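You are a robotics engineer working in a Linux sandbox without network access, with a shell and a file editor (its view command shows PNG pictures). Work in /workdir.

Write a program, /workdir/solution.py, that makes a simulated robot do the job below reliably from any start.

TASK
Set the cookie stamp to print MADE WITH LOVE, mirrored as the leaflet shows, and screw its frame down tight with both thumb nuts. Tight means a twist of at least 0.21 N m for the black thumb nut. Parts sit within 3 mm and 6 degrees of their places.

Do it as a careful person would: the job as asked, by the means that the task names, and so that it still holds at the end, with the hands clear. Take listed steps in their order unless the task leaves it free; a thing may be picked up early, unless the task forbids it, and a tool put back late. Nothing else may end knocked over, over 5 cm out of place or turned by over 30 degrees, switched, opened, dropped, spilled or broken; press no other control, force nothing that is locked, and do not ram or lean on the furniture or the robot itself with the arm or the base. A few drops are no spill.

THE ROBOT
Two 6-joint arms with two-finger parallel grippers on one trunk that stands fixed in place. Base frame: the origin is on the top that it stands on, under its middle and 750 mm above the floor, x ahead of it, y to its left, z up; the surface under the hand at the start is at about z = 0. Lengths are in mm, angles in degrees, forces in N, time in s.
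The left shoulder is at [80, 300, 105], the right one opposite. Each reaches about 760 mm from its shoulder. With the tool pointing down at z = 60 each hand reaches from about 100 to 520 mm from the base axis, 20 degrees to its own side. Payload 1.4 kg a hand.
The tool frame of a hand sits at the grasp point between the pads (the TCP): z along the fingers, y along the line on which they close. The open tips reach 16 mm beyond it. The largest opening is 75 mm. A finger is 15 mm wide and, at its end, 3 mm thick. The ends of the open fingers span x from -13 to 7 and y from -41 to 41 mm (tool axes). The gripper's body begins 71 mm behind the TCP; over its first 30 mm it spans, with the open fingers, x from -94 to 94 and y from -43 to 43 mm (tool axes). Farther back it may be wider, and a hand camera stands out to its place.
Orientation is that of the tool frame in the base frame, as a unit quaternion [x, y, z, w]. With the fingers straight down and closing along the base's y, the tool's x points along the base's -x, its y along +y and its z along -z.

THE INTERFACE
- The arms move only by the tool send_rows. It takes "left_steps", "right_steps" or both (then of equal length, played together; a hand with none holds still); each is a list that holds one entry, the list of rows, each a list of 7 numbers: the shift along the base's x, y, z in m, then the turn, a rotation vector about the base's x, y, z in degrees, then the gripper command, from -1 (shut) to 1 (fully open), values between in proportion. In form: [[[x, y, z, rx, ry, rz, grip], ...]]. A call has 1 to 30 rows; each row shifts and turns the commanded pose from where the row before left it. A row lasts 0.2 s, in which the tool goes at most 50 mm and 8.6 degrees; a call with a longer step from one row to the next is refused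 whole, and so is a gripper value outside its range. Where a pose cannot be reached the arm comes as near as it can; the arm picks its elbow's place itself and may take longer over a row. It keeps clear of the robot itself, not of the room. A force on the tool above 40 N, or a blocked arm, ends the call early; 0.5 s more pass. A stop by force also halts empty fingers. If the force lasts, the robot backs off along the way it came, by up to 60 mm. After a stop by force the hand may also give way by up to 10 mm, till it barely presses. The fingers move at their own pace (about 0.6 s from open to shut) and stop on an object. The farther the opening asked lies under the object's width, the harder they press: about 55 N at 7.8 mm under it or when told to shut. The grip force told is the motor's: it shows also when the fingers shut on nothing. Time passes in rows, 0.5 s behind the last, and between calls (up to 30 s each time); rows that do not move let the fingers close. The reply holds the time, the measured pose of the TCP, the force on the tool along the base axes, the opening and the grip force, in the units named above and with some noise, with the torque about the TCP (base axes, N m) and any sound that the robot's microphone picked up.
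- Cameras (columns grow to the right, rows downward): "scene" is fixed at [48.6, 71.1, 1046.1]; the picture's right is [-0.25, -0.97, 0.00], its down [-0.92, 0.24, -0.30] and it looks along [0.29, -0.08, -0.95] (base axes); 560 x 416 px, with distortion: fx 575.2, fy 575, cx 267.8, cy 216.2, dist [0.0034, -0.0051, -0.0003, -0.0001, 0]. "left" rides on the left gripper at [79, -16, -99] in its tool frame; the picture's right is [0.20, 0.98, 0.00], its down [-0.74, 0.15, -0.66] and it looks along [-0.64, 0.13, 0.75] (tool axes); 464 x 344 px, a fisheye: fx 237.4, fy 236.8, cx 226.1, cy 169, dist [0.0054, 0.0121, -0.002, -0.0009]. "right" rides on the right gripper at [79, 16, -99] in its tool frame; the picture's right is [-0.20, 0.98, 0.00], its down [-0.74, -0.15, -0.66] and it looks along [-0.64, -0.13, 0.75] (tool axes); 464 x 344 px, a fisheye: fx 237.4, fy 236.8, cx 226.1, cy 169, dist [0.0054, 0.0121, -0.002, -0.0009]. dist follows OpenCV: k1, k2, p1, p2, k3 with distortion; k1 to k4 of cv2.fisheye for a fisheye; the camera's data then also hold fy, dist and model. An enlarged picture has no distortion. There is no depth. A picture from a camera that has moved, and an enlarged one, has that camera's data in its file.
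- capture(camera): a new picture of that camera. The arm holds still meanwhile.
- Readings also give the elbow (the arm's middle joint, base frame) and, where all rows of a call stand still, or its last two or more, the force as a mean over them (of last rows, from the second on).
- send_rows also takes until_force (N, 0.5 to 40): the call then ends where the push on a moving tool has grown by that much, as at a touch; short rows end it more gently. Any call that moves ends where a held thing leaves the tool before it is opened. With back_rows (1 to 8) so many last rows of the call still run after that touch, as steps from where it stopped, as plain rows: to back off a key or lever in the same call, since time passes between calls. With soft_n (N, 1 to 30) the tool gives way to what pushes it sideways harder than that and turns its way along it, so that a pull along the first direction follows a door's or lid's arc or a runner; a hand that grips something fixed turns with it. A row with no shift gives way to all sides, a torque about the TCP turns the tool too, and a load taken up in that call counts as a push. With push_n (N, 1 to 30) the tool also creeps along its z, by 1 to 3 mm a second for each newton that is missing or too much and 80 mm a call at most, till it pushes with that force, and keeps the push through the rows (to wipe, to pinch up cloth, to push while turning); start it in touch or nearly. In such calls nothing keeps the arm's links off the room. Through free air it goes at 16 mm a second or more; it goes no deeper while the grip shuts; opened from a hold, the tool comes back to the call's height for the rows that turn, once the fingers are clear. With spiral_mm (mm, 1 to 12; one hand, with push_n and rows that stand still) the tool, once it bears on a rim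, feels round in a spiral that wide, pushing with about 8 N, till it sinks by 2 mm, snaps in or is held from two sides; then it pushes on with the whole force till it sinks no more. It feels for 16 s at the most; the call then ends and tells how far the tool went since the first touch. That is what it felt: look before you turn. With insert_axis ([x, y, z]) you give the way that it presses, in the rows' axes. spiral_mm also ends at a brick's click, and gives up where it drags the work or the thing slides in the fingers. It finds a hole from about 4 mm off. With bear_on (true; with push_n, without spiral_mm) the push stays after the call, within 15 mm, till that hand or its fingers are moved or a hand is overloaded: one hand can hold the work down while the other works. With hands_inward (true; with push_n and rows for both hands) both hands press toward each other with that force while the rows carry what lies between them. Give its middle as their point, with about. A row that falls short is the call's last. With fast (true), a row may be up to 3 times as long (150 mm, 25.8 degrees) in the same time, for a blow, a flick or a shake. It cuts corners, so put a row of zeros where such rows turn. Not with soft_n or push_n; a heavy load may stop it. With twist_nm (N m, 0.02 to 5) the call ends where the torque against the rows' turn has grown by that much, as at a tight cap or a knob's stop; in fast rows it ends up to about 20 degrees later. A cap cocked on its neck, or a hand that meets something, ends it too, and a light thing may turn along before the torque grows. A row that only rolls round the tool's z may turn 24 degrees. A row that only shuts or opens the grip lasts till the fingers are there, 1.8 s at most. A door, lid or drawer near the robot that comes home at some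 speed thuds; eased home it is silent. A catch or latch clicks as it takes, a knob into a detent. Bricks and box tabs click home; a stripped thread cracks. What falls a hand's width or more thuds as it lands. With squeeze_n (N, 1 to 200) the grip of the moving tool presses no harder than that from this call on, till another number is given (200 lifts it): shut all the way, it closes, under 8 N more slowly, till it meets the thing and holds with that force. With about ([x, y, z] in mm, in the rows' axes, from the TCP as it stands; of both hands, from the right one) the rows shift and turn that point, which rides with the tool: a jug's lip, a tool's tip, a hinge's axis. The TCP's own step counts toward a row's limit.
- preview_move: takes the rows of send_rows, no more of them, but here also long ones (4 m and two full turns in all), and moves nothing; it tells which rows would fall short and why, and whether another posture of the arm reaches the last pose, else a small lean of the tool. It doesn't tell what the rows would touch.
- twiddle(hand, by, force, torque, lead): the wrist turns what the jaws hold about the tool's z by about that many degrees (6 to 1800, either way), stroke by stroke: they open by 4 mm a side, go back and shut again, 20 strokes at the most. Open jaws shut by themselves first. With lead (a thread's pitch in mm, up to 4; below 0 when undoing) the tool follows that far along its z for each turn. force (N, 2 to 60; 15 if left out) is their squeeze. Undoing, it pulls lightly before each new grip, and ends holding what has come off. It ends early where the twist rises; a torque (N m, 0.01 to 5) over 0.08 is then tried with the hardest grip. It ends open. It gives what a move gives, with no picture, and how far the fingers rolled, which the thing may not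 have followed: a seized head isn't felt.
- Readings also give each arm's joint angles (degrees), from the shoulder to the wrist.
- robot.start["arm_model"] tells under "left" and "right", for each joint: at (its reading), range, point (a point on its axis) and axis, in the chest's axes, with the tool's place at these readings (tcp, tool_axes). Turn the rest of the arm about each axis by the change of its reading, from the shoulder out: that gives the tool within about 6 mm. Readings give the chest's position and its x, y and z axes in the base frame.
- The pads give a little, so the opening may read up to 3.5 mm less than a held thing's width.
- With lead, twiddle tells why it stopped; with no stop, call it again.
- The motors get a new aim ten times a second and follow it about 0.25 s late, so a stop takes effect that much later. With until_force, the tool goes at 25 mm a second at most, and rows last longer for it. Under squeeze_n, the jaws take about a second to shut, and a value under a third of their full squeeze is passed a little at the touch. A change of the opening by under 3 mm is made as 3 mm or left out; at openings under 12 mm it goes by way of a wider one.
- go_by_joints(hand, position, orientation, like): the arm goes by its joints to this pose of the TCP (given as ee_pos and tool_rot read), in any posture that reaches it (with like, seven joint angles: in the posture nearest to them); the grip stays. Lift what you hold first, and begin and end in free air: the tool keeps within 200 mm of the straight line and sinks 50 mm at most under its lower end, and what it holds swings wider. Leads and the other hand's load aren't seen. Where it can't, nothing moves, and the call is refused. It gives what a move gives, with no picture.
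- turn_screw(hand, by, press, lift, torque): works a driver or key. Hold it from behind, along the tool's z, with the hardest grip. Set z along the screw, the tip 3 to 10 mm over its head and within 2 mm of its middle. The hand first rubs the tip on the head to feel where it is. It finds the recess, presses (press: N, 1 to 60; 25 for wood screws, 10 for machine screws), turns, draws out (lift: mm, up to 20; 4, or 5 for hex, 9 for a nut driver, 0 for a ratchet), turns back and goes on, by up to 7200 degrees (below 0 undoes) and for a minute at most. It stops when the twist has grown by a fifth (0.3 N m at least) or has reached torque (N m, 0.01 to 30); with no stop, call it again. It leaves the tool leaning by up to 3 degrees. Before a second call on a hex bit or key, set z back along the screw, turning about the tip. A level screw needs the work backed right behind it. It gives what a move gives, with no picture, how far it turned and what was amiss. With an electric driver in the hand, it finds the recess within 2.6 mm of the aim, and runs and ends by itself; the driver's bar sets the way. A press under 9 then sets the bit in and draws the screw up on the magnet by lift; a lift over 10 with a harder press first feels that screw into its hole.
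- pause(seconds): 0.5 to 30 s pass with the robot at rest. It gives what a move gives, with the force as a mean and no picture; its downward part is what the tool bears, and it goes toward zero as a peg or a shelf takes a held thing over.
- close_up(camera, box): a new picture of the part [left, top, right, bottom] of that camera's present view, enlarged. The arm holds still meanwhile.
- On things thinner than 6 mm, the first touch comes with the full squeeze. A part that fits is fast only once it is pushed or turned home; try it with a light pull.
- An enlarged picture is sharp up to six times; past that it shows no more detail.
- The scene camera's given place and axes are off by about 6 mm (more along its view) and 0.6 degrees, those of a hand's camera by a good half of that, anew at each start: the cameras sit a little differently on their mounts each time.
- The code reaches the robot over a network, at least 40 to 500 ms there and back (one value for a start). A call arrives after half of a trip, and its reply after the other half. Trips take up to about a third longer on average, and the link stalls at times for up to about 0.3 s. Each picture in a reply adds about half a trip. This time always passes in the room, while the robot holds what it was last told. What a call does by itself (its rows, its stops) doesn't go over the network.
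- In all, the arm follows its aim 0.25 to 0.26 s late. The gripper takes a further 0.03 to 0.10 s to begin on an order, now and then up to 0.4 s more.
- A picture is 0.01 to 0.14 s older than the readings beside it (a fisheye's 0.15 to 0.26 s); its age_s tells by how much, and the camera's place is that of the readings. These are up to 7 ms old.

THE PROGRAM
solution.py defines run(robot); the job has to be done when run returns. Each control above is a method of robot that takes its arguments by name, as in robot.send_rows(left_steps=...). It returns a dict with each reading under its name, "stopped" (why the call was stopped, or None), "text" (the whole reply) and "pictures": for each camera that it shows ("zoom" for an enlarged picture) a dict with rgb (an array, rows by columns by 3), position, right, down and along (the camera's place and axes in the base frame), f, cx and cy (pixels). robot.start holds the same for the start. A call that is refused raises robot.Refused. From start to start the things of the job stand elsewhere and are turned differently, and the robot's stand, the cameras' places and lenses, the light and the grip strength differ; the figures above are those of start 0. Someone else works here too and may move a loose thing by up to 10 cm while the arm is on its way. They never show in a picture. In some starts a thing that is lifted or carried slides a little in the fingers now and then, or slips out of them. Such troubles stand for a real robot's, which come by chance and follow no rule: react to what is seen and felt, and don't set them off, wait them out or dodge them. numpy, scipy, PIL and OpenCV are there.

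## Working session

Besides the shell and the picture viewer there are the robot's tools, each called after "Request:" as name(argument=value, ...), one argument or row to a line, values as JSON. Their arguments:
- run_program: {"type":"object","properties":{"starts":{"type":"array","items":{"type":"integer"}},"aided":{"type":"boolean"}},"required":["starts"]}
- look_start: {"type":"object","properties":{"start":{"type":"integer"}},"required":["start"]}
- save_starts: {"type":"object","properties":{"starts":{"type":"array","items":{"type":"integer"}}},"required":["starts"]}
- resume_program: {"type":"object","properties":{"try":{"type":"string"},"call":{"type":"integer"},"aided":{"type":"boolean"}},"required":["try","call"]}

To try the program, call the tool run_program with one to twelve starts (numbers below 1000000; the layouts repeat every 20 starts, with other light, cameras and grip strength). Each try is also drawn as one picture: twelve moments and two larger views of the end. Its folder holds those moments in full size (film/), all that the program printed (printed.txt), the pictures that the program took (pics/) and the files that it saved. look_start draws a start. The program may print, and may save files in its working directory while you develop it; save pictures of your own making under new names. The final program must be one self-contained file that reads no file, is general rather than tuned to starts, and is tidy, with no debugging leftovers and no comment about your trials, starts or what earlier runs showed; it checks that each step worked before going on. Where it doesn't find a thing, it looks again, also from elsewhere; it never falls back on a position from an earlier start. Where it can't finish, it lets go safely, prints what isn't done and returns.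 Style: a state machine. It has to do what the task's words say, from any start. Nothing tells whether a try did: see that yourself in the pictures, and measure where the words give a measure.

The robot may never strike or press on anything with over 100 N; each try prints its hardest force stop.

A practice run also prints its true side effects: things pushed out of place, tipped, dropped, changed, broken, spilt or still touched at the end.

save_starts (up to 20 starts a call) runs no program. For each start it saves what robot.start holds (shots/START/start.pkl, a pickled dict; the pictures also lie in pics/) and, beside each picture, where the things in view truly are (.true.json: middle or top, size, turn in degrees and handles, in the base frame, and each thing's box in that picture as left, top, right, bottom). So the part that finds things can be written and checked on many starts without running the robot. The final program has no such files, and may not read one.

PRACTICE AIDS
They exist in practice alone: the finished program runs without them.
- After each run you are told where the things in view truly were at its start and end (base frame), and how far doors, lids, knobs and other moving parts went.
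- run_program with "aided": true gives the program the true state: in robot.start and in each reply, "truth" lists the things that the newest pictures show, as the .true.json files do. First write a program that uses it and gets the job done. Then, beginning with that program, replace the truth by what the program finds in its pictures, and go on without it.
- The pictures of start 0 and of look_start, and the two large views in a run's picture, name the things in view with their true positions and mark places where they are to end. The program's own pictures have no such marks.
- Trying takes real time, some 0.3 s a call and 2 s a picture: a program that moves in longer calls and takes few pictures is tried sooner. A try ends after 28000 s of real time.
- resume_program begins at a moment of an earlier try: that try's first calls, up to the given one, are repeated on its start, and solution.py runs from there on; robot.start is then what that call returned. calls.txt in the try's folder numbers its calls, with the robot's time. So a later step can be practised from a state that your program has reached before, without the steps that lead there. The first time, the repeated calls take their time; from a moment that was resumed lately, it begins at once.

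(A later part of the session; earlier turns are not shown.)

Request:
run_program(
  starts=[81,89,86,83,87,84,88,90,92,95,96,99],
)

```text
start 81: the program ran to its end; ended at 2189 s after 934 calls; force stops 0; side effects: none; picture: runs/022_start81/film.png
truly, at the start (base frame, mm): cookie stamp block middle [271.0, -105.0, 22.0], turned 53.0 degrees; letter m tile middle [448.0, 258.0, 12.0], turned -1.0 degrees; letter a tile middle [353.0, 252.0, 16.0], turned 94.0 degrees; letter d tile middle [445.0, 160.0, 12.0], turned 101.0 degrees; letter e tile middle [388.0, 127.0, 16.0], turned -179.0 degrees; letter m tile middle [246.0, 182.0, 12.0], turned 16.0 degrees; letter i tile middle [247.0, 325.0, 12.0], turned -124.0 degrees; letter t tile middle [328.0, 203.0, 16.0], turned 98.0 degrees; letter h tile middle [379.0, 182.0, 16.0], turned 34.0 degrees; letter l tile middle [277.0, 87.0, 16.0], turned 56.0 degrees; letter o tile middle [308.0, 335.0, 12.0], turned 1.0 degrees; letter v tile middle [342.0, 162.0, 16.0], turned 93.0 degrees; letter e tile middle [279.0, 147.0, 16.0], turned -70.0 degrees; fluted stamp frame middle [382.0, -383.0, 21.0], turned -96.0 degrees; black thumb nut middle [280.0, -307.0, 18.0], turned 65.0 degrees; black thumb nut middle [267.0, -485.0, 18.0], turned -56.0 degrees
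truly, at the end (base frame, mm): cookie stamp block middle [271.0, -106.0, 22.0], turned 52.0 degrees; letter m tile middle [251.0, -132.0, 31.0], turned 52.0 degrees; letter a tile middle [291.0, -136.0, 31.0], turned -127.0 degrees; letter d tile middle [304.0, -118.0, 31.0], turned -128.0 degrees; letter e tile middle [263.0, -60.0, 31.0], turned -128.0 degrees; letter m tile middle [278.0, -153.0, 31.0], turned -128.0 degrees; letter i tile middle [264.0, -114.0, 31.0], turned 52.0 degrees; letter t tile middle [277.0, -97.0, 31.0], turned -128.0 degrees; letter h tile middle [291.0, -81.0, 31.0], turned -128.0 degrees; letter l tile middle [224.0, -111.0, 31.0], turned -128.0 degrees; letter o tile middle [237.0, -94.0, 31.0], turned -128.0 degrees; letter v tile middle [251.0, -77.0, 31.0], turned -128.0 degrees; letter e tile middle [317.0, -102.0, 31.0], turned -127.0 degrees; fluted stamp frame middle [271.0, -106.0, 39.0], turned -128.0 degrees; black thumb nut middle [327.0, -34.0, 39.0], turned 65.0 degrees; black thumb nut middle [214.0, -179.0, 39.0], turned -57.0 degrees
291 The tile E is on the block.
342 The tile D is on the block.
360 Setback: the tile D is in its place after all.
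456 The tile A is on the block.
468 Setback: the tile M is not where it was.
603 The tile M is on the block.
646 The tile M is on the block.
704 The tile H is on the block.
766 The tile T is on the block.
825 The tile I is on the block.
941 The tile M is on the block.
1097 The tile E is on the block.
1149 The tile V is on the block.
1195 The tile O is on the block.
1258 The tile L is on the block.
1332 The frame is on the block.
1378 The thumb nut is on the block.
1811 The thumb nut is tight.
1863 The thumb nut is on the block.
2169 The thumb nut is tight.
2189 The stamp is set and screwed down.

start 89: the program ran to its end; ended at 1905 s after 887 calls; force stops 0; side effects: none; picture: runs/022_start89/film.png
truly, at the start (base frame, mm): cookie stamp block middle [291.0, -64.0, 22.0], turned -155.0 degrees; letter m tile middle [447.0, 363.0, 12.0], turned 119.0 degrees; letter a tile middle [287.0, 247.0, 16.0], turned 85.0 degrees; letter d tile middle [296.0, 316.0, 16.0], turned -100.0 degrees; letter e tile middle [259.0, 383.0, 12.0], turned -58.0 degrees; letter m tile middle [243.0, 178.0, 12.0], turned -1.0 degrees; letter i tile middle [242.0, 144.0, 12.0], turned -82.0 degrees; letter t tile middle [382.0, 192.0, 16.0], turned -113.0 degrees; letter h tile middle [353.0, 297.0, 16.0], turned -31.0 degrees; letter l tile middle [448.0, 181.0, 12.0], turned -1.0 degrees; letter o tile middle [402.0, 232.0, 16.0], turned -113.0 degrees; letter v tile middle [369.0, 85.0, 12.0], turned -96.0 degrees; letter e tile middle [249.0, 94.0, 12.0], turned -139.0 degrees; fluted stamp frame middle [389.0, -313.0, 21.0], turned -88.0 degrees; black thumb nut middle [271.0, -194.0, 12.0], turned 2.0 degrees; black thumb nut middle [270.0,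 -397.0, 18.0], turned 33.0 degrees
truly, at the end (base frame, mm): cookie stamp block middle [290.0, -63.0, 22.0], turned -155.0 degrees; letter m tile middle [275.0, -107.0, 31.0], turned -155.0 degrees; letter a tile middle [295.0, -98.0, 31.0], turned -155.0 degrees; letter d tile middle [314.0, -89.0, 31.0], turned -155.0 degrees; letter e tile middle [334.0, -80.0, 31.0], turned -155.0 degrees; letter m tile middle [261.0, -76.0, 31.0], turned 24.0 degrees; letter i tile middle [280.0, -67.0, 31.0], turned -155.0 degrees; letter t tile middle [300.0, -58.0, 31.0], turned -157.0 degrees; letter h tile middle [319.0, -49.0, 31.0], turned -156.0 degrees; letter l tile middle [247.0, -45.0, 31.0], turned -156.0 degrees; letter o tile middle [266.0, -36.0, 31.0], turned 24.0 degrees; letter v tile middle [285.0, -27.0, 31.0], turned -155.0 degrees; letter e tile middle [305.0, -18.0, 31.0], turned -155.0 degrees; fluted stamp frame middle [290.0, -63.0, 39.0], turned -155.0 degrees; black thumb nut middle [373.0, -24.0, 39.0], turned 158.0 degrees; black thumb nut middle [206.0, -101.0, 39.0], turned 153.0 degrees
260 The tile E is on the block.
307 The tile D is on the block.
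375 The tile A is on the block.
429 The tile M is on the block.
485 The tile H is on the block.
527 The tile T is on the block.
565 The tile I is on the block.
611 The tile M is on the block.
666 The tile E is on the block.
714 The tile V is on the block.
769 The tile O is on the block.
818 The tile L is on the block.
893 The frame is on the block.
1029 The thumb nut is on the block.
1313 The thumb nut is tight.
1367 The thumb nut is on the block.
1742 The thumb nut is tight.
1786 Setback: the thumb nut does not come off the block.
1834 Setback: the thumb nut is in its place after all.
1888 The thumb nut is tight.
1905 The stamp is set and screwed down.

start 86: the program ran to its end; ended at 2425 s after 1040 calls; force stops 0; side effects: none; picture: runs/022_start86/film.png
truly, at the start (base frame, mm): cookie stamp block middle [423.0, -56.0, 22.0], turned -99.0 degrees; letter m tile middle [338.0, 324.0, 16.0], turned -154.0 degrees; letter a tile middle [293.0, 297.0, 12.0], turned -135.0 degrees; letter d tile middle [523.0, 242.0, 8.0], turned 94.0 degrees; letter e tile middle [496.0, 349.0, 12.0], turned -131.0 degrees; letter m tile middle [455.0, 316.0, 16.0], turned -88.0 degrees; letter i tile middle [395.0, 235.0, 16.0], turned -90.0 degrees; letter t tile middle [432.0, 253.0, 16.0], turned 82.0 degrees; letter h tile middle [380.0, 196.0, 16.0], turned -78.0 degrees; letter l tile middle [490.0, 93.0, 12.0], turned -107.0 degrees; letter o tile middle [334.0, 153.0, 16.0], turned -142.0 degrees; letter v tile middle [334.0, 194.0, 16.0], turned -113.0 degrees; letter e tile middle [363.0, 384.0, 12.0], turned 88.0 degrees; fluted stamp frame middle [499.0, -344.0, 21.0], turned -3.0 degrees; black thumb nut middle [327.0, -231.0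, 18.0], turned -10.0 degrees; black thumb nut middle [294.0, -319.0, 12.0], turned -51.0 degrees
truly, at the end (base frame, mm): cookie stamp block middle [419.0, -50.0, 22.0], turned -96.0 degrees; letter m tile middle [449.0, -86.0, 31.0], turned -96.0 degrees; letter a tile middle [451.0, -64.0, 31.0], turned -96.0 degrees; letter d tile middle [454.0, -43.0, 31.0], turned -96.0 degrees; letter e tile middle [388.0, -15.0, 31.0], turned -96.0 degrees; letter m tile middle [416.0, -83.0, 31.0], turned 84.0 degrees; letter i tile middle [418.0, -61.0, 31.0], turned -96.0 degrees; letter t tile middle [420.0, -39.0, 31.0], turned -95.0 degrees; letter h tile middle [422.0, -18.0, 31.0], turned -96.0 degrees; letter l tile middle [382.0, -79.0, 31.0], turned -95.0 degrees; letter o tile middle [384.0, -58.0, 31.0], turned 84.0 degrees; letter v tile middle [386.0, -36.0, 31.0], turned -96.0 degrees; letter e tile middle [456.0, -21.0, 31.0], turned -96.0 degrees; fluted stamp frame middle [419.0, -50.0, 39.0], turned 84.0 degrees; black thumb nut middle [410.0, -142.0, 39.0], turned -144.0 degrees; black thumb nut middle [428.0, 41.0, 39.0], turned 156.0 degrees
310 The tile E is on the block.
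403 The tile A is on the block.
509 The tile M is on the block.
691 The tile D is on the block.
761 The tile H is on the block.
876 The tile T is on the block.
948 The tile I is on the block.
1012 The tile M is on the block.
1148 The tile E is on the block.
1212 The tile V is on the block.
1318 The tile O is on the block.
1379 The tile L is on the block.
1549 The frame is on the block.
1653 The thumb nut is on the block.
1957 The thumb nut is tight.
2063 The thumb nut is on the block.
2405 The thumb nut is tight.
2425 The stamp is set and screwed down.

start 83: the program ran to its end; ended at 1727 s after 783 calls; force stops 0; side effects: none; picture: runs/022_start83/film.png
truly, at the start (base frame, mm): cookie stamp block middle [256.0, -96.0, 22.0], turned -177.0 degrees; letter m tile middle [445.0, 222.0, 16.0], turned 44.0 degrees; letter a tile middle [442.0, 186.0, 16.0], turned 11.0 degrees; letter d tile middle [330.0, 148.0, 16.0], turned 54.0 degrees; letter e tile middle [258.0, 166.0, 16.0], turned -133.0 degrees; letter m tile middle [420.0, 136.0, 16.0], turned -26.0 degrees; letter i tile middle [265.0, 326.0, 12.0], turned 140.0 degrees; letter t tile middle [318.0, 209.0, 16.0], turned -40.0 degrees; letter h tile middle [426.0, 271.0, 16.0], turned 84.0 degrees; letter l tile middle [249.0, 271.0, 16.0], turned 160.0 degrees; letter o tile middle [360.0, 197.0, 16.0], turned 165.0 degrees; letter v tile middle [242.0, 39.0, 12.0], turned 84.0 degrees; letter e tile middle [247.0, 181.0, 16.0], turned 49.0 degrees; fluted stamp frame middle [379.0, -353.0, 21.0], turned -87.0 degrees; black thumb nut middle [301.0, -424.0, 18.0], turned 92.0 degrees; black thumb nut middle [272.0, -264.0, 18.0], turned -179.0 degrees
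truly, at the end (base frame, mm): cookie stamp block middle [256.0, -96.0, 22.0], turned -177.0 degrees; letter m tile middle [226.0, -132.0, 31.0], turned -177.0 degrees; letter a tile middle [248.0, -130.0, 31.0], turned -177.0 degrees; letter d tile middle [269.0, -129.0, 31.0], turned -177.0 degrees; letter e tile middle [290.0, -128.0, 31.0], turned -177.0 degrees; letter m tile middle [224.0, -98.0, 31.0], turned 3.0 degrees; letter i tile middle [246.0, -96.0, 31.0], turned 3.0 degrees; letter t tile middle [267.0, -95.0, 31.0], turned -177.0 degrees; letter h tile middle [288.0, -94.0, 31.0], turned -177.0 degrees; letter l tile middle [222.0, -64.0, 31.0], turned -177.0 degrees; letter o tile middle [243.0, -63.0, 31.0], turned -177.0 degrees; letter v tile middle [265.0, -61.0, 31.0], turned -177.0 degrees; letter e tile middle [286.0, -60.0, 31.0], turned -177.0 degrees; fluted stamp frame middle [256.0, -96.0, 39.0], turned 3.0 degrees; black thumb nut middle [164.0, -101.0, 39.0], turned 30.0 degrees; black thumb nut middle [348.0, -91.0, 39.0], turned 106.0 degrees
328 The tile E is on the block.
378 The tile D is on the block.
432 The tile A is on the block.
500 The tile M is on the block.
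555 The tile H is on the block.
614 The tile T is on the block.
670 The tile I is on the block.
732 The tile M is on the block.
815 The tile E is on the block.
859 The tile V is on the block.
901 The tile O is on the block.
948 The tile L is on the block.
1019 The frame is on the block.
1068 The thumb nut is on the block.
1364 The thumb nut is tight.
1401 The thumb nut is on the block.
1712 The thumb nut is tight.
1727 The stamp is set and screwed down.

start 87: the program ran to its end; ended at 1826 s after 898 calls; force stops 0; side effects: none; picture: runs/022_start87/film.png
truly, at the start (base frame, mm): cookie stamp block middle [306.0, -100.0, 22.0], turned -149.0 degrees; letter m tile middle [497.0, 142.0, 12.0], turned -58.0 degrees; letter a tile middle [416.0, 134.0, 16.0], turned 154.0 degrees; letter d tile middle [337.0, 27.0, 12.0], turned 130.0 degrees; letter e tile middle [292.0, 291.0, 12.0], turned -119.0 degrees; letter m tile middle [408.0, 334.0, 12.0], turned -158.0 degrees; letter i tile middle [361.0, 152.0, 16.0], turned 167.0 degrees; letter t tile middle [431.0, 267.0, 16.0], turned -103.0 degrees; letter h tile middle [431.0, 176.0, 16.0], turned 139.0 degrees; letter l tile middle [393.0, 67.0, 16.0], turned 27.0 degrees; letter o tile middle [382.0, 205.0, 16.0], turned 27.0 degrees; letter v tile middle [504.0, 79.0, 12.0], turned 161.0 degrees; letter e tile middle [322.0, 115.0, 16.0], turned -2.0 degrees; fluted stamp frame middle [414.0, -357.0, 21.0], turned -94.0 degrees; black thumb nut middle [304.0, -259.0, 18.0], turned -166.0 degrees; black thumb nut middle [294.0, -366.0, 18.0], turned -118.0 degrees
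truly, at the end (base frame, mm): cookie stamp block middle [305.0, -101.0, 22.0], turned -149.0 degrees; letter m tile middle [295.0, -147.0, 31.0], turned -149.0 degrees; letter a tile middle [314.0, -136.0, 31.0], turned -149.0 degrees; letter d tile middle [332.0, -125.0, 31.0], turned -149.0 degrees; letter e tile middle [351.0, -114.0, 31.0], turned -149.0 degrees; letter m tile middle [278.0, -117.0, 31.0], turned 31.0 degrees; letter i tile middle [296.0, -106.0, 31.0], turned 30.0 degrees; letter t tile middle [314.0, -95.0, 31.0], turned -149.0 degrees; letter h tile middle [333.0, -84.0, 31.0], turned 31.0 degrees; letter l tile middle [260.0, -88.0, 31.0], turned -149.0 degrees; letter o tile middle [279.0, -77.0, 31.0], turned -149.0 degrees; letter v tile middle [297.0, -66.0, 31.0], turned -150.0 degrees; letter e tile middle [315.0, -55.0, 31.0], turned -150.0 degrees; fluted stamp frame middle [305.0, -101.0, 39.0], turned 31.0 degrees; black thumb nut middle [226.0, -148.0, 39.0], turned 104.0 degrees; black thumb nut middle [384.0, -54.0, 39.0], turned 164.0 degrees
278 The tile E is on the block.
318 The tile D is on the block.
400 The tile A is on the block.
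412 Setback: the tile M is not where it was.
539 The tile M is on the block.
604 The tile H is on the block.
653 The tile T is on the block.
716 The tile I is on the block.
767 The tile M is on the block.
779 Setback: the tile E needs another grasp.
825 The tile E is on the block.
911 The tile V is on the block.
952 The tile O is on the block.
1004 The tile L is on the block.
1069 The frame is on the block.
1109 The thumb nut is on the block.
1390 The thumb nut is tight.
1430 The thumb nut is on the block.
1809 The thumb nut is tight.
1826 The stamp is set and screwed down.

start 84: the program ran to its end; ended at 1949 s after 807 calls; force stops 0; side effects: none; picture: runs/022_start84/film.png
truly, at the start (base frame, mm): cookie stamp block middle [378.0, -101.0, 22.0], turned -91.0 degrees; letter m tile middle [344.0, 233.0, 16.0], turned -41.0 degrees; letter a tile middle [294.0, 159.0, 12.0], turned 160.0 degrees; letter d tile middle [345.0, 353.0, 9.0], turned -114.0 degrees; letter e tile middle [439.0, 286.0, 16.0], turned 22.0 degrees; letter m tile middle [444.0, 126.0, 16.0], turned 12.0 degrees; letter i tile middle [390.0, 136.0, 16.0], turned 98.0 degrees; letter t tile middle [384.0, 188.0, 16.0], turned -131.0 degrees; letter h tile middle [384.0, 36.0, 12.0], turned -18.0 degrees; letter l tile middle [328.0, 273.0, 16.0], turned -45.0 degrees; letter o tile middle [495.0, 277.0, 12.0], turned 106.0 degrees; letter v tile middle [293.0, 115.0, 12.0], turned -178.0 degrees; letter e tile middle [299.0, 335.0, 12.0], turned -63.0 degrees; fluted stamp frame middle [435.0, -365.0, 21.0], turned -87.0 degrees; black thumb nut middle [301.0, -368.0, 18.0], turned 153.0 degrees; black thumb nut middle [346.0, -436.0, 18.0], turned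 28.0 degrees
truly, at the end (base frame, mm): cookie stamp block middle [378.0, -102.0, 22.0], turned -92.0 degrees; letter m tile middle [410.0, -135.0, 31.0], turned -92.0 degrees; letter a tile middle [411.0, -114.0, 31.0], turned -92.0 degrees; letter d tile middle [412.0, -91.0, 31.0], turned -92.0 degrees; letter e tile middle [344.0, -69.0, 31.0], turned -92.0 degrees; letter m tile middle [376.0, -134.0, 31.0], turned 88.0 degrees; letter i tile middle [377.0, -112.0, 31.0], turned 88.0 degrees; letter t tile middle [378.0, -91.0, 31.0], turned -92.0 degrees; letter h tile middle [378.0, -70.0, 31.0], turned 88.0 degrees; letter l tile middle [342.0, -133.0, 31.0], turned -92.0 degrees; letter o tile middle [343.0, -111.0, 31.0], turned 88.0 degrees; letter v tile middle [344.0, -90.0, 31.0], turned -92.0 degrees; letter e tile middle [412.0, -70.0, 31.0], turned -92.0 degrees; fluted stamp frame middle [378.0, -102.0, 39.0], turned -92.0 degrees; black thumb nut middle [380.0, -10.0, 39.0], turned 7.0 degrees; black thumb nut middle [375.0, -194.0, 39.0], turned -80.0 degrees
309 The tile E is on the block.
409 The tile A is on the block.
511 The tile M is on the block.
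628 The tile D is on the block.
683 The tile H is on the block.
745 The tile T is on the block.
790 The tile I is on the block.
859 The tile M is on the block.
916 The tile E is on the block.
973 The tile V is on the block.
1049 The tile O is on the block.
1124 The tile L is on the block.
1202 The frame is on the block.
1259 The thumb nut is on the block.
1553 The thumb nut is tight.
1605 The thumb nut is on the block.
1931 The thumb nut is tight.
1949 The stamp is set and screwed down.

start 88: the program ran to its end; ended at 2794 s after 1108 calls; force stops 0; side effects: none; picture: runs/022_start88/film.png
truly, at the start (base frame, mm): cookie stamp block middle [311.0, 5.0, 22.0], turned -166.0 degrees; letter m tile middle [497.0, 244.0, 12.0], turned -150.0 degrees; letter a tile middle [345.0, 334.0, 16.0], turned -90.0 degrees; letter d tile middle [515.0, 322.0, 9.0], turned 173.0 degrees; letter e tile middle [343.0, 401.0, 16.0], turned 25.0 degrees; letter m tile middle [364.0, 108.0, 8.0], turned 173.0 degrees; letter i tile middle [420.0, 137.0, 12.0], turned -179.0 degrees; letter t tile middle [456.0, 279.0, 16.0], turned 140.0 degrees; letter h tile middle [335.0, 228.0, 16.0], turned 48.0 degrees; letter l tile middle [443.0, 386.0, 16.0], turned -22.0 degrees; letter o tile middle [394.0, 298.0, 16.0], turned -134.0 degrees; letter v tile middle [495.0, 157.0, 12.0], turned 31.0 degrees; letter e tile middle [292.0, 350.0, 12.0], turned 70.0 degrees; fluted stamp frame middle [428.0, -285.0, 21.0], turned -96.0 degrees; black thumb nut middle [284.0, -209.0, 8.0], turned -109.0 degrees; black thumb nut middle [339.0, -323.0, 18.0], turned 94.0 degrees
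truly, at the end (base frame, mm): cookie stamp block middle [311.0, 6.0, 22.0], turned -166.0 degrees; letter m tile middle [288.0, -35.0, 31.0], turned -166.0 degrees; letter a tile middle [308.0, -30.0, 31.0], turned -166.0 degrees; letter d tile middle [329.0, -25.0, 31.0], turned -166.0 degrees; letter m tile middle [280.0, -2.0, 31.0], turned 15.0 degrees; letter i tile middle [300.0, 3.0, 31.0], turned 15.0 degrees; letter t tile middle [322.0, 8.0, 31.0], turned -166.0 degrees; letter h tile middle [342.0, 14.0, 31.0], turned 14.0 degrees; letter l tile middle [271.0, 31.0, 31.0], turned -165.0 degrees; letter o tile middle [292.0, 36.0, 31.0], turned 15.0 degrees; letter v tile middle [313.0, 42.0, 31.0], turned -166.0 degrees; letter e tile middle [350.0, -20.0, 31.0], turned -166.0 degrees; fluted stamp frame middle [310.0, 6.0, 39.0], turned -166.0 degrees; black thumb nut middle [400.0, 28.0, 39.0], turned 26.0 degrees; black thumb nut middle [221.0, -16.0, 39.0], turned 176.0 degrees; letter k tile middle [395.0, 383.0, 16.0], turned 90.0 degrees
334 The tile E is on the block.
401 The tile A is on the block.
478 The tile M is on the block.
818 Setback: the tile with its letter hidden is not where it was put.
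1001 Setback: the tile with its letter hidden is not where it was put.
1230 The tile D is on the block.
1299 The tile H is on the block.
1355 The tile T is on the block.
1404 The tile I is on the block.
1457 The tile M is on the block.
1517 The tile E is on the block.
1624 The tile V is on the block.
1694 The tile O is on the block.
1772 The tile L is on the block.
1963 The frame is on the block.
2020 The thumb nut is on the block.
2365 The thumb nut is tight.
2434 The thumb nut is on the block.
2777 The thumb nut is tight.
2794 The stamp is set and screwed down.

start 90: the program ran to its end; ended at 1805 s after 831 calls; force stops 0; side effects: none; picture: runs/022_start90/film.png
truly, at the start (base frame, mm): cookie stamp block middle [371.0, -91.0, 22.0], turned -41.0 degrees; letter m tile middle [387.0, 211.0, 16.0], turned -36.0 degrees; letter a tile middle [326.0, 203.0, 16.0], turned -18.0 degrees; letter d tile middle [294.0, 101.0, 12.0], turned -130.0 degrees; letter e tile middle [478.0, 168.0, 16.0], turned 8.0 degrees; letter m tile middle [384.0, 168.0, 16.0], turned 22.0 degrees; letter i tile middle [486.0, 321.0, 12.0], turned -72.0 degrees; letter t tile middle [425.0, 163.0, 16.0], turned 78.0 degrees; letter h tile middle [415.0, 117.0, 16.0], turned 101.0 degrees; letter l tile middle [333.0, 255.0, 16.0], turned -50.0 degrees; letter o tile middle [437.0, 256.0, 16.0], turned -44.0 degrees; letter v tile middle [445.0, 59.0, 16.0], turned -84.0 degrees; letter e tile middle [488.0, 105.0, 16.0], turned -117.0 degrees; fluted stamp frame middle [430.0, -359.0, 21.0], turned -87.0 degrees; black thumb nut middle [320.0, -265.0, 18.0], turned 85.0 degrees; black thumb nut middle [317.0, -439.0, 18.0], turned 154.0 degrees
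truly, at the end (base frame, mm): cookie stamp block middle [369.0, -92.0, 22.0], turned -41.0 degrees; letter m tile middle [415.0, -87.0, 31.0], turned -41.0 degrees; letter a tile middle [399.0, -73.0, 31.0], turned -41.0 degrees; letter d tile middle [383.0, -59.0, 31.0], turned -41.0 degrees; letter e tile middle [367.0, -45.0, 31.0], turned -41.0 degrees; letter m tile middle [393.0, -113.0, 31.0], turned 139.0 degrees; letter i tile middle [377.0, -98.0, 31.0], turned -41.0 degrees; letter t tile middle [361.0, -84.0, 31.0], turned -41.0 degrees; letter h tile middle [344.0, -70.0, 31.0], turned 139.0 degrees; letter l tile middle [371.0, -138.0, 31.0], turned -41.0 degrees; letter o tile middle [354.0, -124.0, 31.0], turned -41.0 degrees; letter v tile middle [338.0, -110.0, 31.0], turned -41.0 degrees; letter e tile middle [322.0, -96.0, 31.0], turned -41.0 degrees; fluted stamp frame middle [370.0, -92.0, 39.0], turned -41.0 degrees; black thumb nut middle [300.0, -31.0, 39.0], turned 87.0 degrees; black thumb nut middle [438.0, -152.0, 39.0], turned -59.0 degrees
271 The tile E is on the block.
323 The tile D is on the block.
408 The tile A is on the block.
460 The tile M is on the block.
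510 The tile H is on the block.
574 The tile T is on the block.
627 The tile I is on the block.
731 The tile M is on the block.
838 The tile E is on the block.
889 The tile V is on the block.
938 The tile O is on the block.
988 The tile L is on the block.
1092 The frame is on the block.
1138 The thumb nut is on the block.
1426 The thumb nut is tight.
1493 The thumb nut is on the block.
1786 The thumb nut is tight.
1805 The stamp is set and screwed down.

start 92: the program ran to its end; ended at 2513 s after 960 calls; force stops 0; side effects: none; picture: runs/022_start92/film.png
truly, at the start (base frame, mm): cookie stamp block middle [395.0, 39.0, 22.0], turned -89.0 degrees; letter m tile middle [327.0, 325.0, 16.0], turned 44.0 degrees; letter a tile middle [351.0, 418.0, 16.0], turned 106.0 degrees; letter d tile middle [497.0, 218.0, 12.0], turned 7.0 degrees; letter e tile middle [442.0, 442.0, 16.0], turned -1.0 degrees; letter m tile middle [386.0, 327.0, 16.0], turned -110.0 degrees; letter i tile middle [294.0, 266.0, 12.0], turned 118.0 degrees; letter t tile middle [498.0, 343.0, 12.0], turned -128.0 degrees; letter h tile middle [278.0, 444.0, 9.0], turned -4.0 degrees; letter l tile middle [303.0, 186.0, 12.0], turned 100.0 degrees; letter o tile middle [516.0, 469.0, 9.0], turned 177.0 degrees; letter v tile middle [433.0, 327.0, 16.0], turned 34.0 degrees; letter e tile middle [440.0, 280.0, 16.0], turned -149.0 degrees; fluted stamp frame middle [438.0, -224.0, 21.0], turned -89.0 degrees; black thumb nut middle [287.0, -150.0, 11.0], turned 81.0 degrees; black thumb nut middle [350.0, -278.0, 18.0], turned -8.0 degrees
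truly, at the end (base frame, mm): cookie stamp block middle [394.0, 40.0, 22.0], turned -89.0 degrees; letter m tile middle [429.0, 8.0, 31.0], turned -89.0 degrees; letter a tile middle [428.0, 30.0, 31.0], turned -89.0 degrees; letter d tile middle [428.0, 51.0, 31.0], turned -89.0 degrees; letter e tile middle [360.0, 71.0, 31.0], turned -89.0 degrees; letter m tile middle [394.0, 8.0, 31.0], turned 91.0 degrees; letter i tile middle [394.0, 29.0, 31.0], turned 91.0 degrees; letter t tile middle [394.0, 51.0, 31.0], turned -89.0 degrees; letter h tile middle [393.0, 72.0, 31.0], turned -89.0 degrees; letter l tile middle [361.0, 7.0, 31.0], turned -89.0 degrees; letter o tile middle [361.0, 28.0, 31.0], turned 91.0 degrees; letter v tile middle [360.0, 50.0, 31.0], turned -89.0 degrees; letter e tile middle [427.0, 73.0, 31.0], turned -89.0 degrees; fluted stamp frame middle [394.0, 40.0, 39.0], turned -89.0 degrees; black thumb nut middle [392.0, 132.0, 39.0], turned 104.0 degrees; black thumb nut middle [396.0, -52.0, 39.0], turned -22.0 degrees
333 The tile E is on the block.
400 The tile D is on the block.
462 The tile A is on the block.
646 The tile M is on the block.
764 The tile T is on the block.
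816 The tile I is on the block.
871 The tile M is on the block.
996 The tile H is on the block.
1055 The tile E is on the block.
1130 The tile V is on the block.
1200 The tile L is on the block.
1319 Setback: the fingers do not get around the tile with its letter hidden.
1463 The tile O is on the block.
1580 The frame is on the block.
1660 The thumb nut is on the block.
1991 The thumb nut is tight.
2138 The thumb nut is on the block.
2490 The thumb nut is tight.
2513 The stamp is set and screwed down.

start 95: the program ran to its end; ended at 1948 s after 920 calls; force stops 0; side effects: none; picture: runs/022_start95/film.png
truly, at the start (base frame, mm): cookie stamp block middle [373.0, -160.0, 22.0], turned -80.0 degrees; letter m tile middle [494.0, 146.0, 12.0], turned -108.0 degrees; letter a tile middle [292.0, 88.0, 12.0], turned -103.0 degrees; letter d tile middle [347.0, 204.0, 16.0], turned 134.0 degrees; letter e tile middle [459.0, 286.0, 12.0], turned -149.0 degrees; letter m tile middle [456.0, -13.0, 12.0], turned -19.0 degrees; letter i tile middle [294.0, 149.0, 12.0], turned -124.0 degrees; letter t tile middle [395.0, 37.0, 16.0], turned -90.0 degrees; letter h tile middle [328.0, 41.0, 16.0], turned -121.0 degrees; letter l tile middle [333.0, 254.0, 16.0], turned -158.0 degrees; letter o tile middle [413.0, 187.0, 16.0], turned 83.0 degrees; letter v tile middle [459.0, 74.0, 16.0], turned 92.0 degrees; letter e tile middle [361.0, 121.0, 16.0], turned 178.0 degrees; fluted stamp frame middle [432.0, -415.0, 21.0], turned -90.0 degrees; black thumb nut middle [313.0, -458.0, 18.0], turned -59.0 degrees; black thumb nut middle [284.0, -315.0, 10.0], turned 147.0 degrees
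truly, at the end (base frame, mm): cookie stamp block middle [372.0, -160.0, 22.0], turned -80.0 degrees; letter m tile middle [411.0, -187.0, 31.0], turned -80.0 degrees; letter a tile middle [407.0, -165.0, 31.0], turned -80.0 degrees; letter d tile middle [403.0, -144.0, 31.0], turned -80.0 degrees; letter e tile middle [399.0, -123.0, 31.0], turned -80.0 degrees; letter m tile middle [377.0, -192.0, 31.0], turned 100.0 degrees; letter i tile middle [374.0, -171.0, 31.0], turned -80.0 degrees; letter t tile middle [370.0, -150.0, 31.0], turned -80.0 degrees; letter h tile middle [366.0, -129.0, 31.0], turned 100.0 degrees; letter l tile middle [344.0, -198.0, 31.0], turned -80.0 degrees; letter o tile middle [340.0, -177.0, 31.0], turned 100.0 degrees; letter v tile middle [336.0, -156.0, 31.0], turned -80.0 degrees; letter e tile middle [333.0, -135.0, 31.0], turned -80.0 degrees; fluted stamp frame middle [372.0, -160.0, 39.0], turned -80.0 degrees; black thumb nut middle [355.0, -70.0, 39.0], turned -37.0 degrees; black thumb nut middle [388.0, -251.0, 39.0], turned 172.0 degrees
318 The tile E is on the block.
422 The tile D is on the block.
474 The tile A is on the block.
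582 The tile M is on the block.
631 The tile H is on the block.
692 The tile T is on the block.
782 The tile I is on the block.
832 The tile M is on the block.
880 The tile E is on the block.
977 The tile V is on the block.
1035 The tile O is on the block.
1167 The tile L is on the block.
1238 The frame is on the block.
1285 The thumb nut is on the block.
1613 The thumb nut is tight.
1654 The thumb nut is on the block.
1935 The thumb nut is tight.
1948 The stamp is set and screwed down.

start 96: the program ran to its end; ended at 1998 s after 929 calls; force stops 0; side effects: none; picture: runs/022_start96/film.png
truly, at the start (base frame, mm): cookie stamp block middle [412.0, -10.0, 22.0], turned -85.0 degrees; letter m tile middle [329.0, 273.0, 16.0], turned -112.0 degrees; letter a tile middle [377.0, 340.0, 16.0], turned -113.0 degrees; letter d tile middle [496.0, 200.0, 12.0], turned -85.0 degrees; letter e tile middle [294.0, 375.0, 12.0], turned 20.0 degrees; letter m tile middle [350.0, 137.0, 12.0], turned -144.0 degrees; letter i tile middle [293.0, 164.0, 12.0], turned -178.0 degrees; letter t tile middle [421.0, 230.0, 16.0], turned 133.0 degrees; letter h tile middle [495.0, 306.0, 12.0], turned -10.0 degrees; letter l tile middle [335.0, 179.0, 16.0], turned -11.0 degrees; letter o tile middle [488.0, 444.0, 12.0], turned -159.0 degrees; letter v tile middle [363.0, 385.0, 16.0], turned -177.0 degrees; letter e tile middle [376.0, 205.0, 16.0], turned 5.0 degrees; fluted stamp frame middle [498.0, -314.0, 20.0], turned 22.0 degrees; black thumb nut middle [299.0, -139.0, 10.0], turned 90.0 degrees; black thumb nut middle [313.0, -337.0, 18.0], turned 43.0 degrees
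truly, at the end (base frame, mm): cookie stamp block middle [412.0, -9.0, 22.0], turned -85.0 degrees; letter m tile middle [449.0, -39.0, 31.0], turned -85.0 degrees; letter a tile middle [447.0, -17.0, 31.0], turned -85.0 degrees; letter d tile middle [445.0, 4.0, 31.0], turned -85.0 degrees; letter e tile middle [443.0, 26.0, 31.0], turned -85.0 degrees; letter m tile middle [415.0, -41.0, 31.0], turned 95.0 degrees; letter i tile middle [413.0, -20.0, 31.0], turned 95.0 degrees; letter t tile middle [411.0, 1.0, 31.0], turned -85.0 degrees; letter h tile middle [409.0, 23.0, 31.0], turned -85.0 degrees; letter l tile middle [381.0, -44.0, 31.0], turned -85.0 degrees; letter o tile middle [379.0, -23.0, 31.0], turned 95.0 degrees; letter v tile middle [377.0, -2.0, 31.0], turned -85.0 degrees; letter e tile middle [375.0, 20.0, 31.0], turned -85.0 degrees; fluted stamp frame middle [412.0, -11.0, 39.0], turned 95.0 degrees; black thumb nut middle [404.0, 82.0, 39.0], turned -133.0 degrees; black thumb nut middle [420.0, -101.0, 39.0], turned -16.0 degrees
290 The tile E is on the block.
334 The tile D is on the block.
432 The tile A is on the block.
536 The tile M is on the block.
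589 The tile H is on the block.
706 The tile T is on the block.
757 The tile I is on the block.
802 The tile M is on the block.
848 The tile E is on the block.
992 The tile V is on the block.
1049 The tile O is on the block.
1091 The tile L is on the block.
1151 The frame is on the block.
1194 The thumb nut is on the block.
1478 The thumb nut is tight.
1588 The thumb nut is on the block.
1979 The thumb nut is tight.
1998 The stamp is set and screwed down.

start 99: the program ran to its end; ended at 1737 s after 815 calls; force stops 0; side effects: none; picture: runs/022_start99/film.png
truly, at the start (base frame, mm): cookie stamp block middle [274.0, -131.0, 22.0], turned -170.0 degrees; letter m tile middle [344.0, 335.0, 12.0], turned 1.0 degrees; letter a tile middle [256.0, 225.0, 16.0], turned -63.0 degrees; letter d tile middle [307.0, 242.0, 16.0], turned -145.0 degrees; letter e tile middle [287.0, 293.0, 16.0], turned 60.0 degrees; letter m tile middle [445.0, 81.0, 12.0], turned -90.0 degrees; letter i tile middle [447.0, 221.0, 12.0], turned -100.0 degrees; letter t tile middle [445.0, 282.0, 12.0], turned 21.0 degrees; letter h tile middle [245.0, 333.0, 12.0], turned -93.0 degrees; letter l tile middle [440.0, 144.0, 12.0], turned 81.0 degrees; letter o tile middle [260.0, 157.0, 16.0], turned -8.0 degrees; letter v tile middle [424.0, 39.0, 12.0], turned 53.0 degrees; letter e tile middle [299.0, 124.0, 16.0], turned 171.0 degrees; fluted stamp frame middle [382.0, -365.0, 21.0], turned -90.0 degrees; black thumb nut middle [292.0, -420.0, 18.0], turned 81.0 degrees; black thumb nut middle [243.0, -242.0, 12.0], turned 142.0 degrees
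truly, at the end (base frame, mm): cookie stamp block middle [273.0, -132.0, 22.0], turned -170.0 degrees; letter m tile middle [247.0, -172.0, 31.0], turned -170.0 degrees; letter a tile middle [268.0, -168.0, 31.0], turned -170.0 degrees; letter d tile middle [290.0, -164.0, 31.0], turned -169.0 degrees; letter e tile middle [311.0, -160.0, 31.0], turned -170.0 degrees; letter m tile middle [241.0, -138.0, 31.0], turned 10.0 degrees; letter i tile middle [263.0, -134.0, 31.0], turned 10.0 degrees; letter t tile middle [284.0, -131.0, 31.0], turned -170.0 degrees; letter h tile middle [305.0, -127.0, 31.0], turned -170.0 degrees; letter l tile middle [236.0, -104.0, 31.0], turned -170.0 degrees; letter o tile middle [257.0, -101.0, 31.0], turned -170.0 degrees; letter v tile middle [278.0, -97.0, 31.0], turned -170.0 degrees; letter e tile middle [299.0, -93.0, 31.0], turned -170.0 degrees; fluted stamp frame middle [273.0, -132.0, 39.0], turned -170.0 degrees; black thumb nut middle [183.0, -149.0, 39.0], turned -159.0 degrees; black thumb nut middle [364.0, -116.0, 39.0], turned -10.0 degrees
267 The tile E is on the block.
355 The tile D is on the block.
365 Setback: the tile A is not where it was.
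439 The tile A is on the block.
541 The tile M is on the block.
603 The tile H is on the block.
653 The tile T is on the block.
714 The tile I is on the block.
786 The tile M is on the block.
832 The tile E is on the block.
885 The tile V is on the block.
932 The tile O is on the block.
992 The tile L is on the block.
1051 The frame is on the block.
1091 The thumb nut is on the block.
1364 The thumb nut is tight.
1458 The thumb nut is on the block.
1719 The thumb nut is tight.
1736 The stamp is set and screwed down.
```

```bash
cd /workdir; ls runs/022_start88 runs/022_start88/film | head -40; grep -E "fit#" runs/022_start88/log.txt | tail -4; w(){ awk -v a=$2 -v b=$3 '{t=substr($1,2)+0; if(t>=a&&t<=b)print}' runs/022_start$1/log.txt; }; w 88 478 1230 | grep -E "PICK|overviews|>>|grip|fit#.*tile" | sed 's/tile with its letter hidden/T?/' | cut -c1-110
```

```text
runs/022_start88:
calls.txt
film
film.png
fits
log.txt
pics
printed.txt
solution.py
state_1098.pkl
state_120.pkl
state_143.pkl
state_170.pkl
state_205.pkl
state_230.pkl
state_251.pkl
state_302.pkl
state_343.pkl
state_367.pkl
state_410.pkl
state_434.pkl
state_458.pkl
state_484.pkl
state_516.pkl
state_541.pkl
state_563.pkl
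state_588.pkl
state_614.pkl
state_634.pkl
state_658.pkl
state_687.pkl
state_720.pkl
state_735.pkl
state_813.pkl
state_838.pkl
state_954.pkl
state_982.pkl
trace.pkl

runs/022_start88/film:
[2781s c1102]     fit#371 thumb nut 0.94/160 [399.4  41.8  45.2] yaw 28.6 lean 0.2
[2786s c1104]     fit#372 block 1.00/248 [311.3  14.1  28.7] yaw -163.5 lean 0.3
[2786s c1106]     fit#373 thumb nut 0.94/158 [223.  -12.   46.7] yaw 58.9 lean 0.3
[2786s c1106]     fit#374 thumb nut 0.94/158 [223.  -12.   46.7] yaw 58.9 lean 0.3
[478s c205]     fit#79 tile M 0.88/194 [289.6 -29.2  20.7] yaw -163.3 lean 0.2
[478s c205] >> The tile M is on the block.
[478s c205] PICK T? [358.7 130.8  10.5] 348 left (17.8, [-0.02, -0.02, -1.0]) cpu 19
[489s c208]     fit#80 T? 0.83/184 [357.5 133.9   6.7] yaw -3.6 lean 98.3
[500s c212]     grip (0, 25) 17.6 tool [357.  124.1  18.8] F [ 0.2 -0.2  0. ]
[503s c214]     fit#81 T? 0.79/92 [357.2 134.1  39.9] yaw -3.3 lean 98.1
[527s c222]     grip (27,) 27.5 tool [164.2 -19.7  21.2] F [0.4 0.2 0.1]
[533s c225]     fit#82 T? 0.69/154 [164.3 -16.6   6. ] yaw 91.0 lean 5.7
[545s c228]     fit#83 T? 0.42/191 [166.3 -12.8  -8.6] yaw 0.6 lean 2.1
[551s c230]     fit#84 T? 0.44/195 [167.7 -19.4  -2.3] yaw 2.8 lean 5.4
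[551s c230]     fit#85 T? 0.90/499 [164.8 -26.9  11.7] yaw -179.5 lean 97.6
[551s c230] PICK T? [164.8 -26.9  10.5] 74 left (17.8, [0.03, -0.61, -0.79]) cpu 21
[562s c233]     fit#86 T? 0.96/188 [164.4 -27.2  12.7] yaw -178.6 lean 99.5
[569s c236]     grip (0, 25) 17.6 tool [162.9  -8.5  22.3] F [ 1.5 -1.7  0.4]
[572s c238]     fit#87 T? 0.97/72 [163.7 -28.3  51.7] yaw -178.9 lean 99.5
[593s c246]     grip (27,) 27.5 tool [158.5 -63.6  26.4] F [0.5 2.8 0.4]
[609s c251]     fit#88 T? 0.86/196 [160.3 -63.8  -1.2] yaw 120.2 lean 0.7
[663s c272] overviews # 89
[669s c274]     fit#91 T? 1.00/156 [159.3 -63.7  -0.7] yaw 119.7 lean 0.4
[678s c277]     fit#92 T? 0.95/196 [414.6 152.2  -2.5] yaw 4.0 lean 0.3
[683s c279]     fit#93 T? 0.95/149 [487.5 175.4  -2.3] yaw 33.2 lean 0.3
[686s c281]     fit#94 T? 1.00/151 [435.8 202.5   1.5] yaw 92.7 lean 0.5
[690s c283]     fit#95 T? 0.98/189 [442.3 294.5   2.3] yaw 142.5 lean 0.8
[693s c285]     fit#96 T? 0.99/156 [428.8 348.7   2.2] yaw 92.3 lean 0.6
[696s c287]     fit#97 T? 0.94/188 [423.3 402.4   0.4] yaw 160.8 lean 0.9
[700s c289]     fit#98 T? 0.98/179 [375.  397.3   1.1] yaw 92.7 lean 1.0
[703s c291]     fit#99 T? 0.99/182 [321.5 413.    1.7] yaw 27.4 lean 0.8
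[707s c293]     fit#100 T? 0.96/205 [378.3 312.1   1. ] yaw 48.0 lean 0.6
[711s c295]     fit#101 T? 0.52/159 [496.2 345.6 -10.8] yaw 174.1 lean 6.1
[721s c298]     fit#102 T? 0.76/172 [498.5 340.3  -4.2] yaw 176.7 lean 4.4
[726s c300]     fit#103 T? 0.46/203 [493.5 349.    7.5] yaw -4.3 lean 1.7
[726s c300]     fit#104 T? 0.94/465 [487.3 342.9   6.7] yaw 157.7 lean 91.8
[732s c302]     fit#105 T? 0.99/209 [322.1 238.1   2.7] yaw 50.6 lean 0.6
[732s c302] PICK T? [487.3 342.9   9.6] 347 left (18.0, [0.14, -0.0, -0.99]) cpu 28
[744s c306]     fit#106 T? 0.98/144 [488.5 342.1   6.3] yaw -145.6 lean 90.3
[756s c310]     grip (0, 25) 17.3 tool [494.1 340.2  19. ] F [-0.2 -0.3 -0.6]
[759s c312]     fit#107 T? 0.94/54 [487.9 340.8  38. ] yaw -167.1 lean 90.9
[782s c320]     grip (27,) 27.2 tool [194.8 -97.1  23.8] F [-0.5 -0.8  0.2]
[800s c325]     fit#108 T? 0.30/204 [194.4 -99.9  -3.2] yaw 22.8 lean 5.0
[812s c328]     fit#109 T? 0.52/192 [ 196.6 -102.4    9.2] yaw 30.4 lean 2.0
[818s c330]     fit#110 T? 0.46/198 [194.7 -95.5  -1.5] yaw 124.7 lean 2.6
[818s c330]     fit#111 T? 0.45/414 [ 184.4 -103.7   13.8] yaw -114.3 lean 90.4
[818s c330] >> Setback: the T? is not where it was put.
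[825s c332] overviews # 112
[831s c336] overviews # 114
[836s c338]     fit#115 T? 0.38/179 [ 192.2 -102.7    0.4] yaw 34.7 lean 4.6
[846s c341]     fit#116 T? 0.35/203 [193.2 -94.9  -1.7] yaw 121.4 lean 2.0
[851s c343]     fit#117 T? 0.52/201 [ 197.4 -100.5    9.3] yaw 30.1 lean 2.3
[851s c343]     fit#118 T? 0.95/457 [200.9 -92.4   9.5] yaw 15.7 lean 92.1
[851s c343] PICK T? [200.9 -92.4   9.8] 72 right (18.0, [0.58, 0.34, -0.74]) cpu 33
[863s c346]     fit#119 T? 0.95/150 [200.8 -91.3  10.4] yaw -29.0 lean 90.2
[879s c351]     grip (0, 25) 17.3 tool [190.2 -98.   22.1] F [0.8 0.7 0.1]
[881s c353]     fit#120 T? 0.93/109 [201.4 -90.   46.5] yaw 91.7 lean 90.2
[899s c360]     grip (27,) 27.4 tool [190.9 -99.8  22.1] F [ 0.   0.3 -0.7]
[905s c363]     fit#121 T? 0.49/137 [ 199.  -105.9  -10.7] yaw 178.6 lean 4.9
[912s c365]     fit#122 T? 0.50/193 [ 195.  -109.9    6.4] yaw 0.9 lean 2.2
[916s c367]     fit#123 T? 0.53/198 [ 194.2 -100.8    6.2] yaw -0.4 lean 3.5
[916s c367]     fit#124 T? 0.92/480 [ 204.9 -102.     9.4] yaw 105.2 lean 88.7
[916s c367] PICK T? [ 204.9 -102.     9.7] 73 left (18.0, [0.48, 0.07, -0.87]) cpu 35
[944s c373]     fit#125 T? 0.97/156 [ 203.1 -102.4   10.9] yaw 160.3 lean 84.7
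[956s c377]     grip (0, 25) 17.3 tool [ 187.8 -102.9   23.6] F [-0.1 -1.4  0.4]
[959s c379]     fit#126 T? 1.00/50 [ 203.9 -102.4   47.3] yaw 113.7 lean 89.2
[959s c379]     fit#127 T? 1.00/50 [ 203.9 -102.4   47.3] yaw 113.7 lean 89.2
[978s c389]     grip (27,) 27.2 tool [ 30.4   6.5 129.3] F [-0.1  1.1 -0.3]
[991s c393]     fit#128 T? 0.36/72 [166.7 -77.5   0.2] yaw 30.6 lean 2.5
[997s c395]     fit#129 T? 0.01/103 [167.9 -93.7   0.2] yaw 102.7 lean 0.0
[1001s c397]     fit#130 T? 0.17/76 [163.9 -72.5   1.7] yaw 119.8 lean 0.3
[1001s c397]     fit#131 T? 0.27/193 [158.8 -65.1   6.3] yaw 0.5 lean 87.5
[1001s c397] >> Setback: the T? is not where it was put.
[1006s c399] overviews # 132
[1013s c403] overviews # 134
[1018s c405]     fit#135 T? 0.43/165 [200.6 -27.4  31.6] yaw 166.0 lean 1.6
[1031s c408]     fit#136 T? 0.04/142 [229.9 -17.8  27.3] yaw -6.4 lean 0.3
[1036s c410]     fit#137 T? 0.18/190 [186.7 -13.7  29.9] yaw 61.6 lean 2.7
[1036s c410]     fit#138 T? 0.92/356 [177.9 -18.1  11.3] yaw 78.0 lean 98.7
[1036s c410] PICK T? [177.9 -18.1  10.4] 354 right (17.8, [0.02, -0.01, -1.0]) cpu 40
[1051s c414]     fit#139 T? 0.89/143 [177.7 -17.3  11.5] yaw 77.9 lean 96.6
[1058s c417]     grip (0, 25) 17.6 tool [187.7 -20.1  22.9] F [-0.9 -1.   0.5]
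[1061s c419]     fit#140 T? 0.68/80 [176.2 -19.   41. ] yaw 77.3 lean 97.7
[1061s c419]     fit#141 T? 0.68/82 [177.1 -19.6  43.8] yaw 77.9 lean 96.7
[1081s c426]     grip (27,) 27.5 tool [ 190.1 -100.4   22.5] F [-1.2 -1.4 -0.1]
[1086s c429]     fit#142 T? 0.69/143 [ 190.7 -100.6    5.6] yaw 90.0 lean 6.0
[1095s c432]     fit#143 T? 0.44/187 [189.9 -98.5   0.6] yaw 92.9 lean 5.0
[1098s c434]     fit#144 T? 0.49/197 [ 193.7 -102.5   -2.8] yaw 90.2 lean 3.5
[1098s c434]     fit#145 T? 0.91/458 [190.5 -89.9  10.7] yaw -0.2 lean 95.0
[1098s c434] PICK T? [190.5 -89.9  10. ] 73 right (17.8, [0.02, 0.57, -0.82]) cpu 42
[1112s c438]     fit#146 T? 0.95/183 [190.  -90.1  10.4] yaw -0.3 lean 99.0
[1128s c443]     grip (0, 25) 17.6 tool [ 191.3 -108.5   20.6] F [ 0.8 -0.3  0.8]
[1131s c445]     fit#147 T? 0.92/77 [193.3 -88.5  47.7] yaw -0.7 lean 99.2
[1155s c453]     grip (27,) 27.5 tool [209.5  99.8  26.2] F [-0.5 -0.7  0.5]
[1174s c458]     fit#148 T? 0.98/190 [211.8  98.   -2.8] yaw 90.4 lean 1.2
[1174s c458] PICK tile D [211.8  98.    0.2] 15 left (13.7, [-0.01, -0.18, -0.98]) cpu 43
[1186s c462]     fit#149 tile D 0.98/296 [211.6  97.4  -0.2] yaw 90.4 lean 0.2
[1194s c465]     grip (0, 25) 13.3 tool [210.7 100.2  28.7] F [-0.1 -0.5  1.5]
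[1196s c467]     fit#150 tile D 0.72/132 [210.7  96.7  34.2] yaw 90.2 lean 0.4
[1196s c467]     fit#151 tile D 0.72/132 [210.7  97.2  34.8] yaw 90.1 lean 0.6
[1206s c470]     fit#152 tile D 0.80/132 [328.5 -18.   47.5] yaw -163.5 lean 0.8
[1228s c481]     grip (23,) 23.4 tool [327.1 -17.3  47.2] F [ 3.6 -3.2  3. ]
[1230s c484]     fit#158 tile D 0.89/226 [329.6 -17.   20.1] yaw -163.4 lean 0.1
[1230s c484] >> The tile D is on the block.
[1230s c484] PICK tile H [322.1 238.1   4.1] 11 left (13.7, [-0.01, -0.0, -1.0]) cpu 43
```

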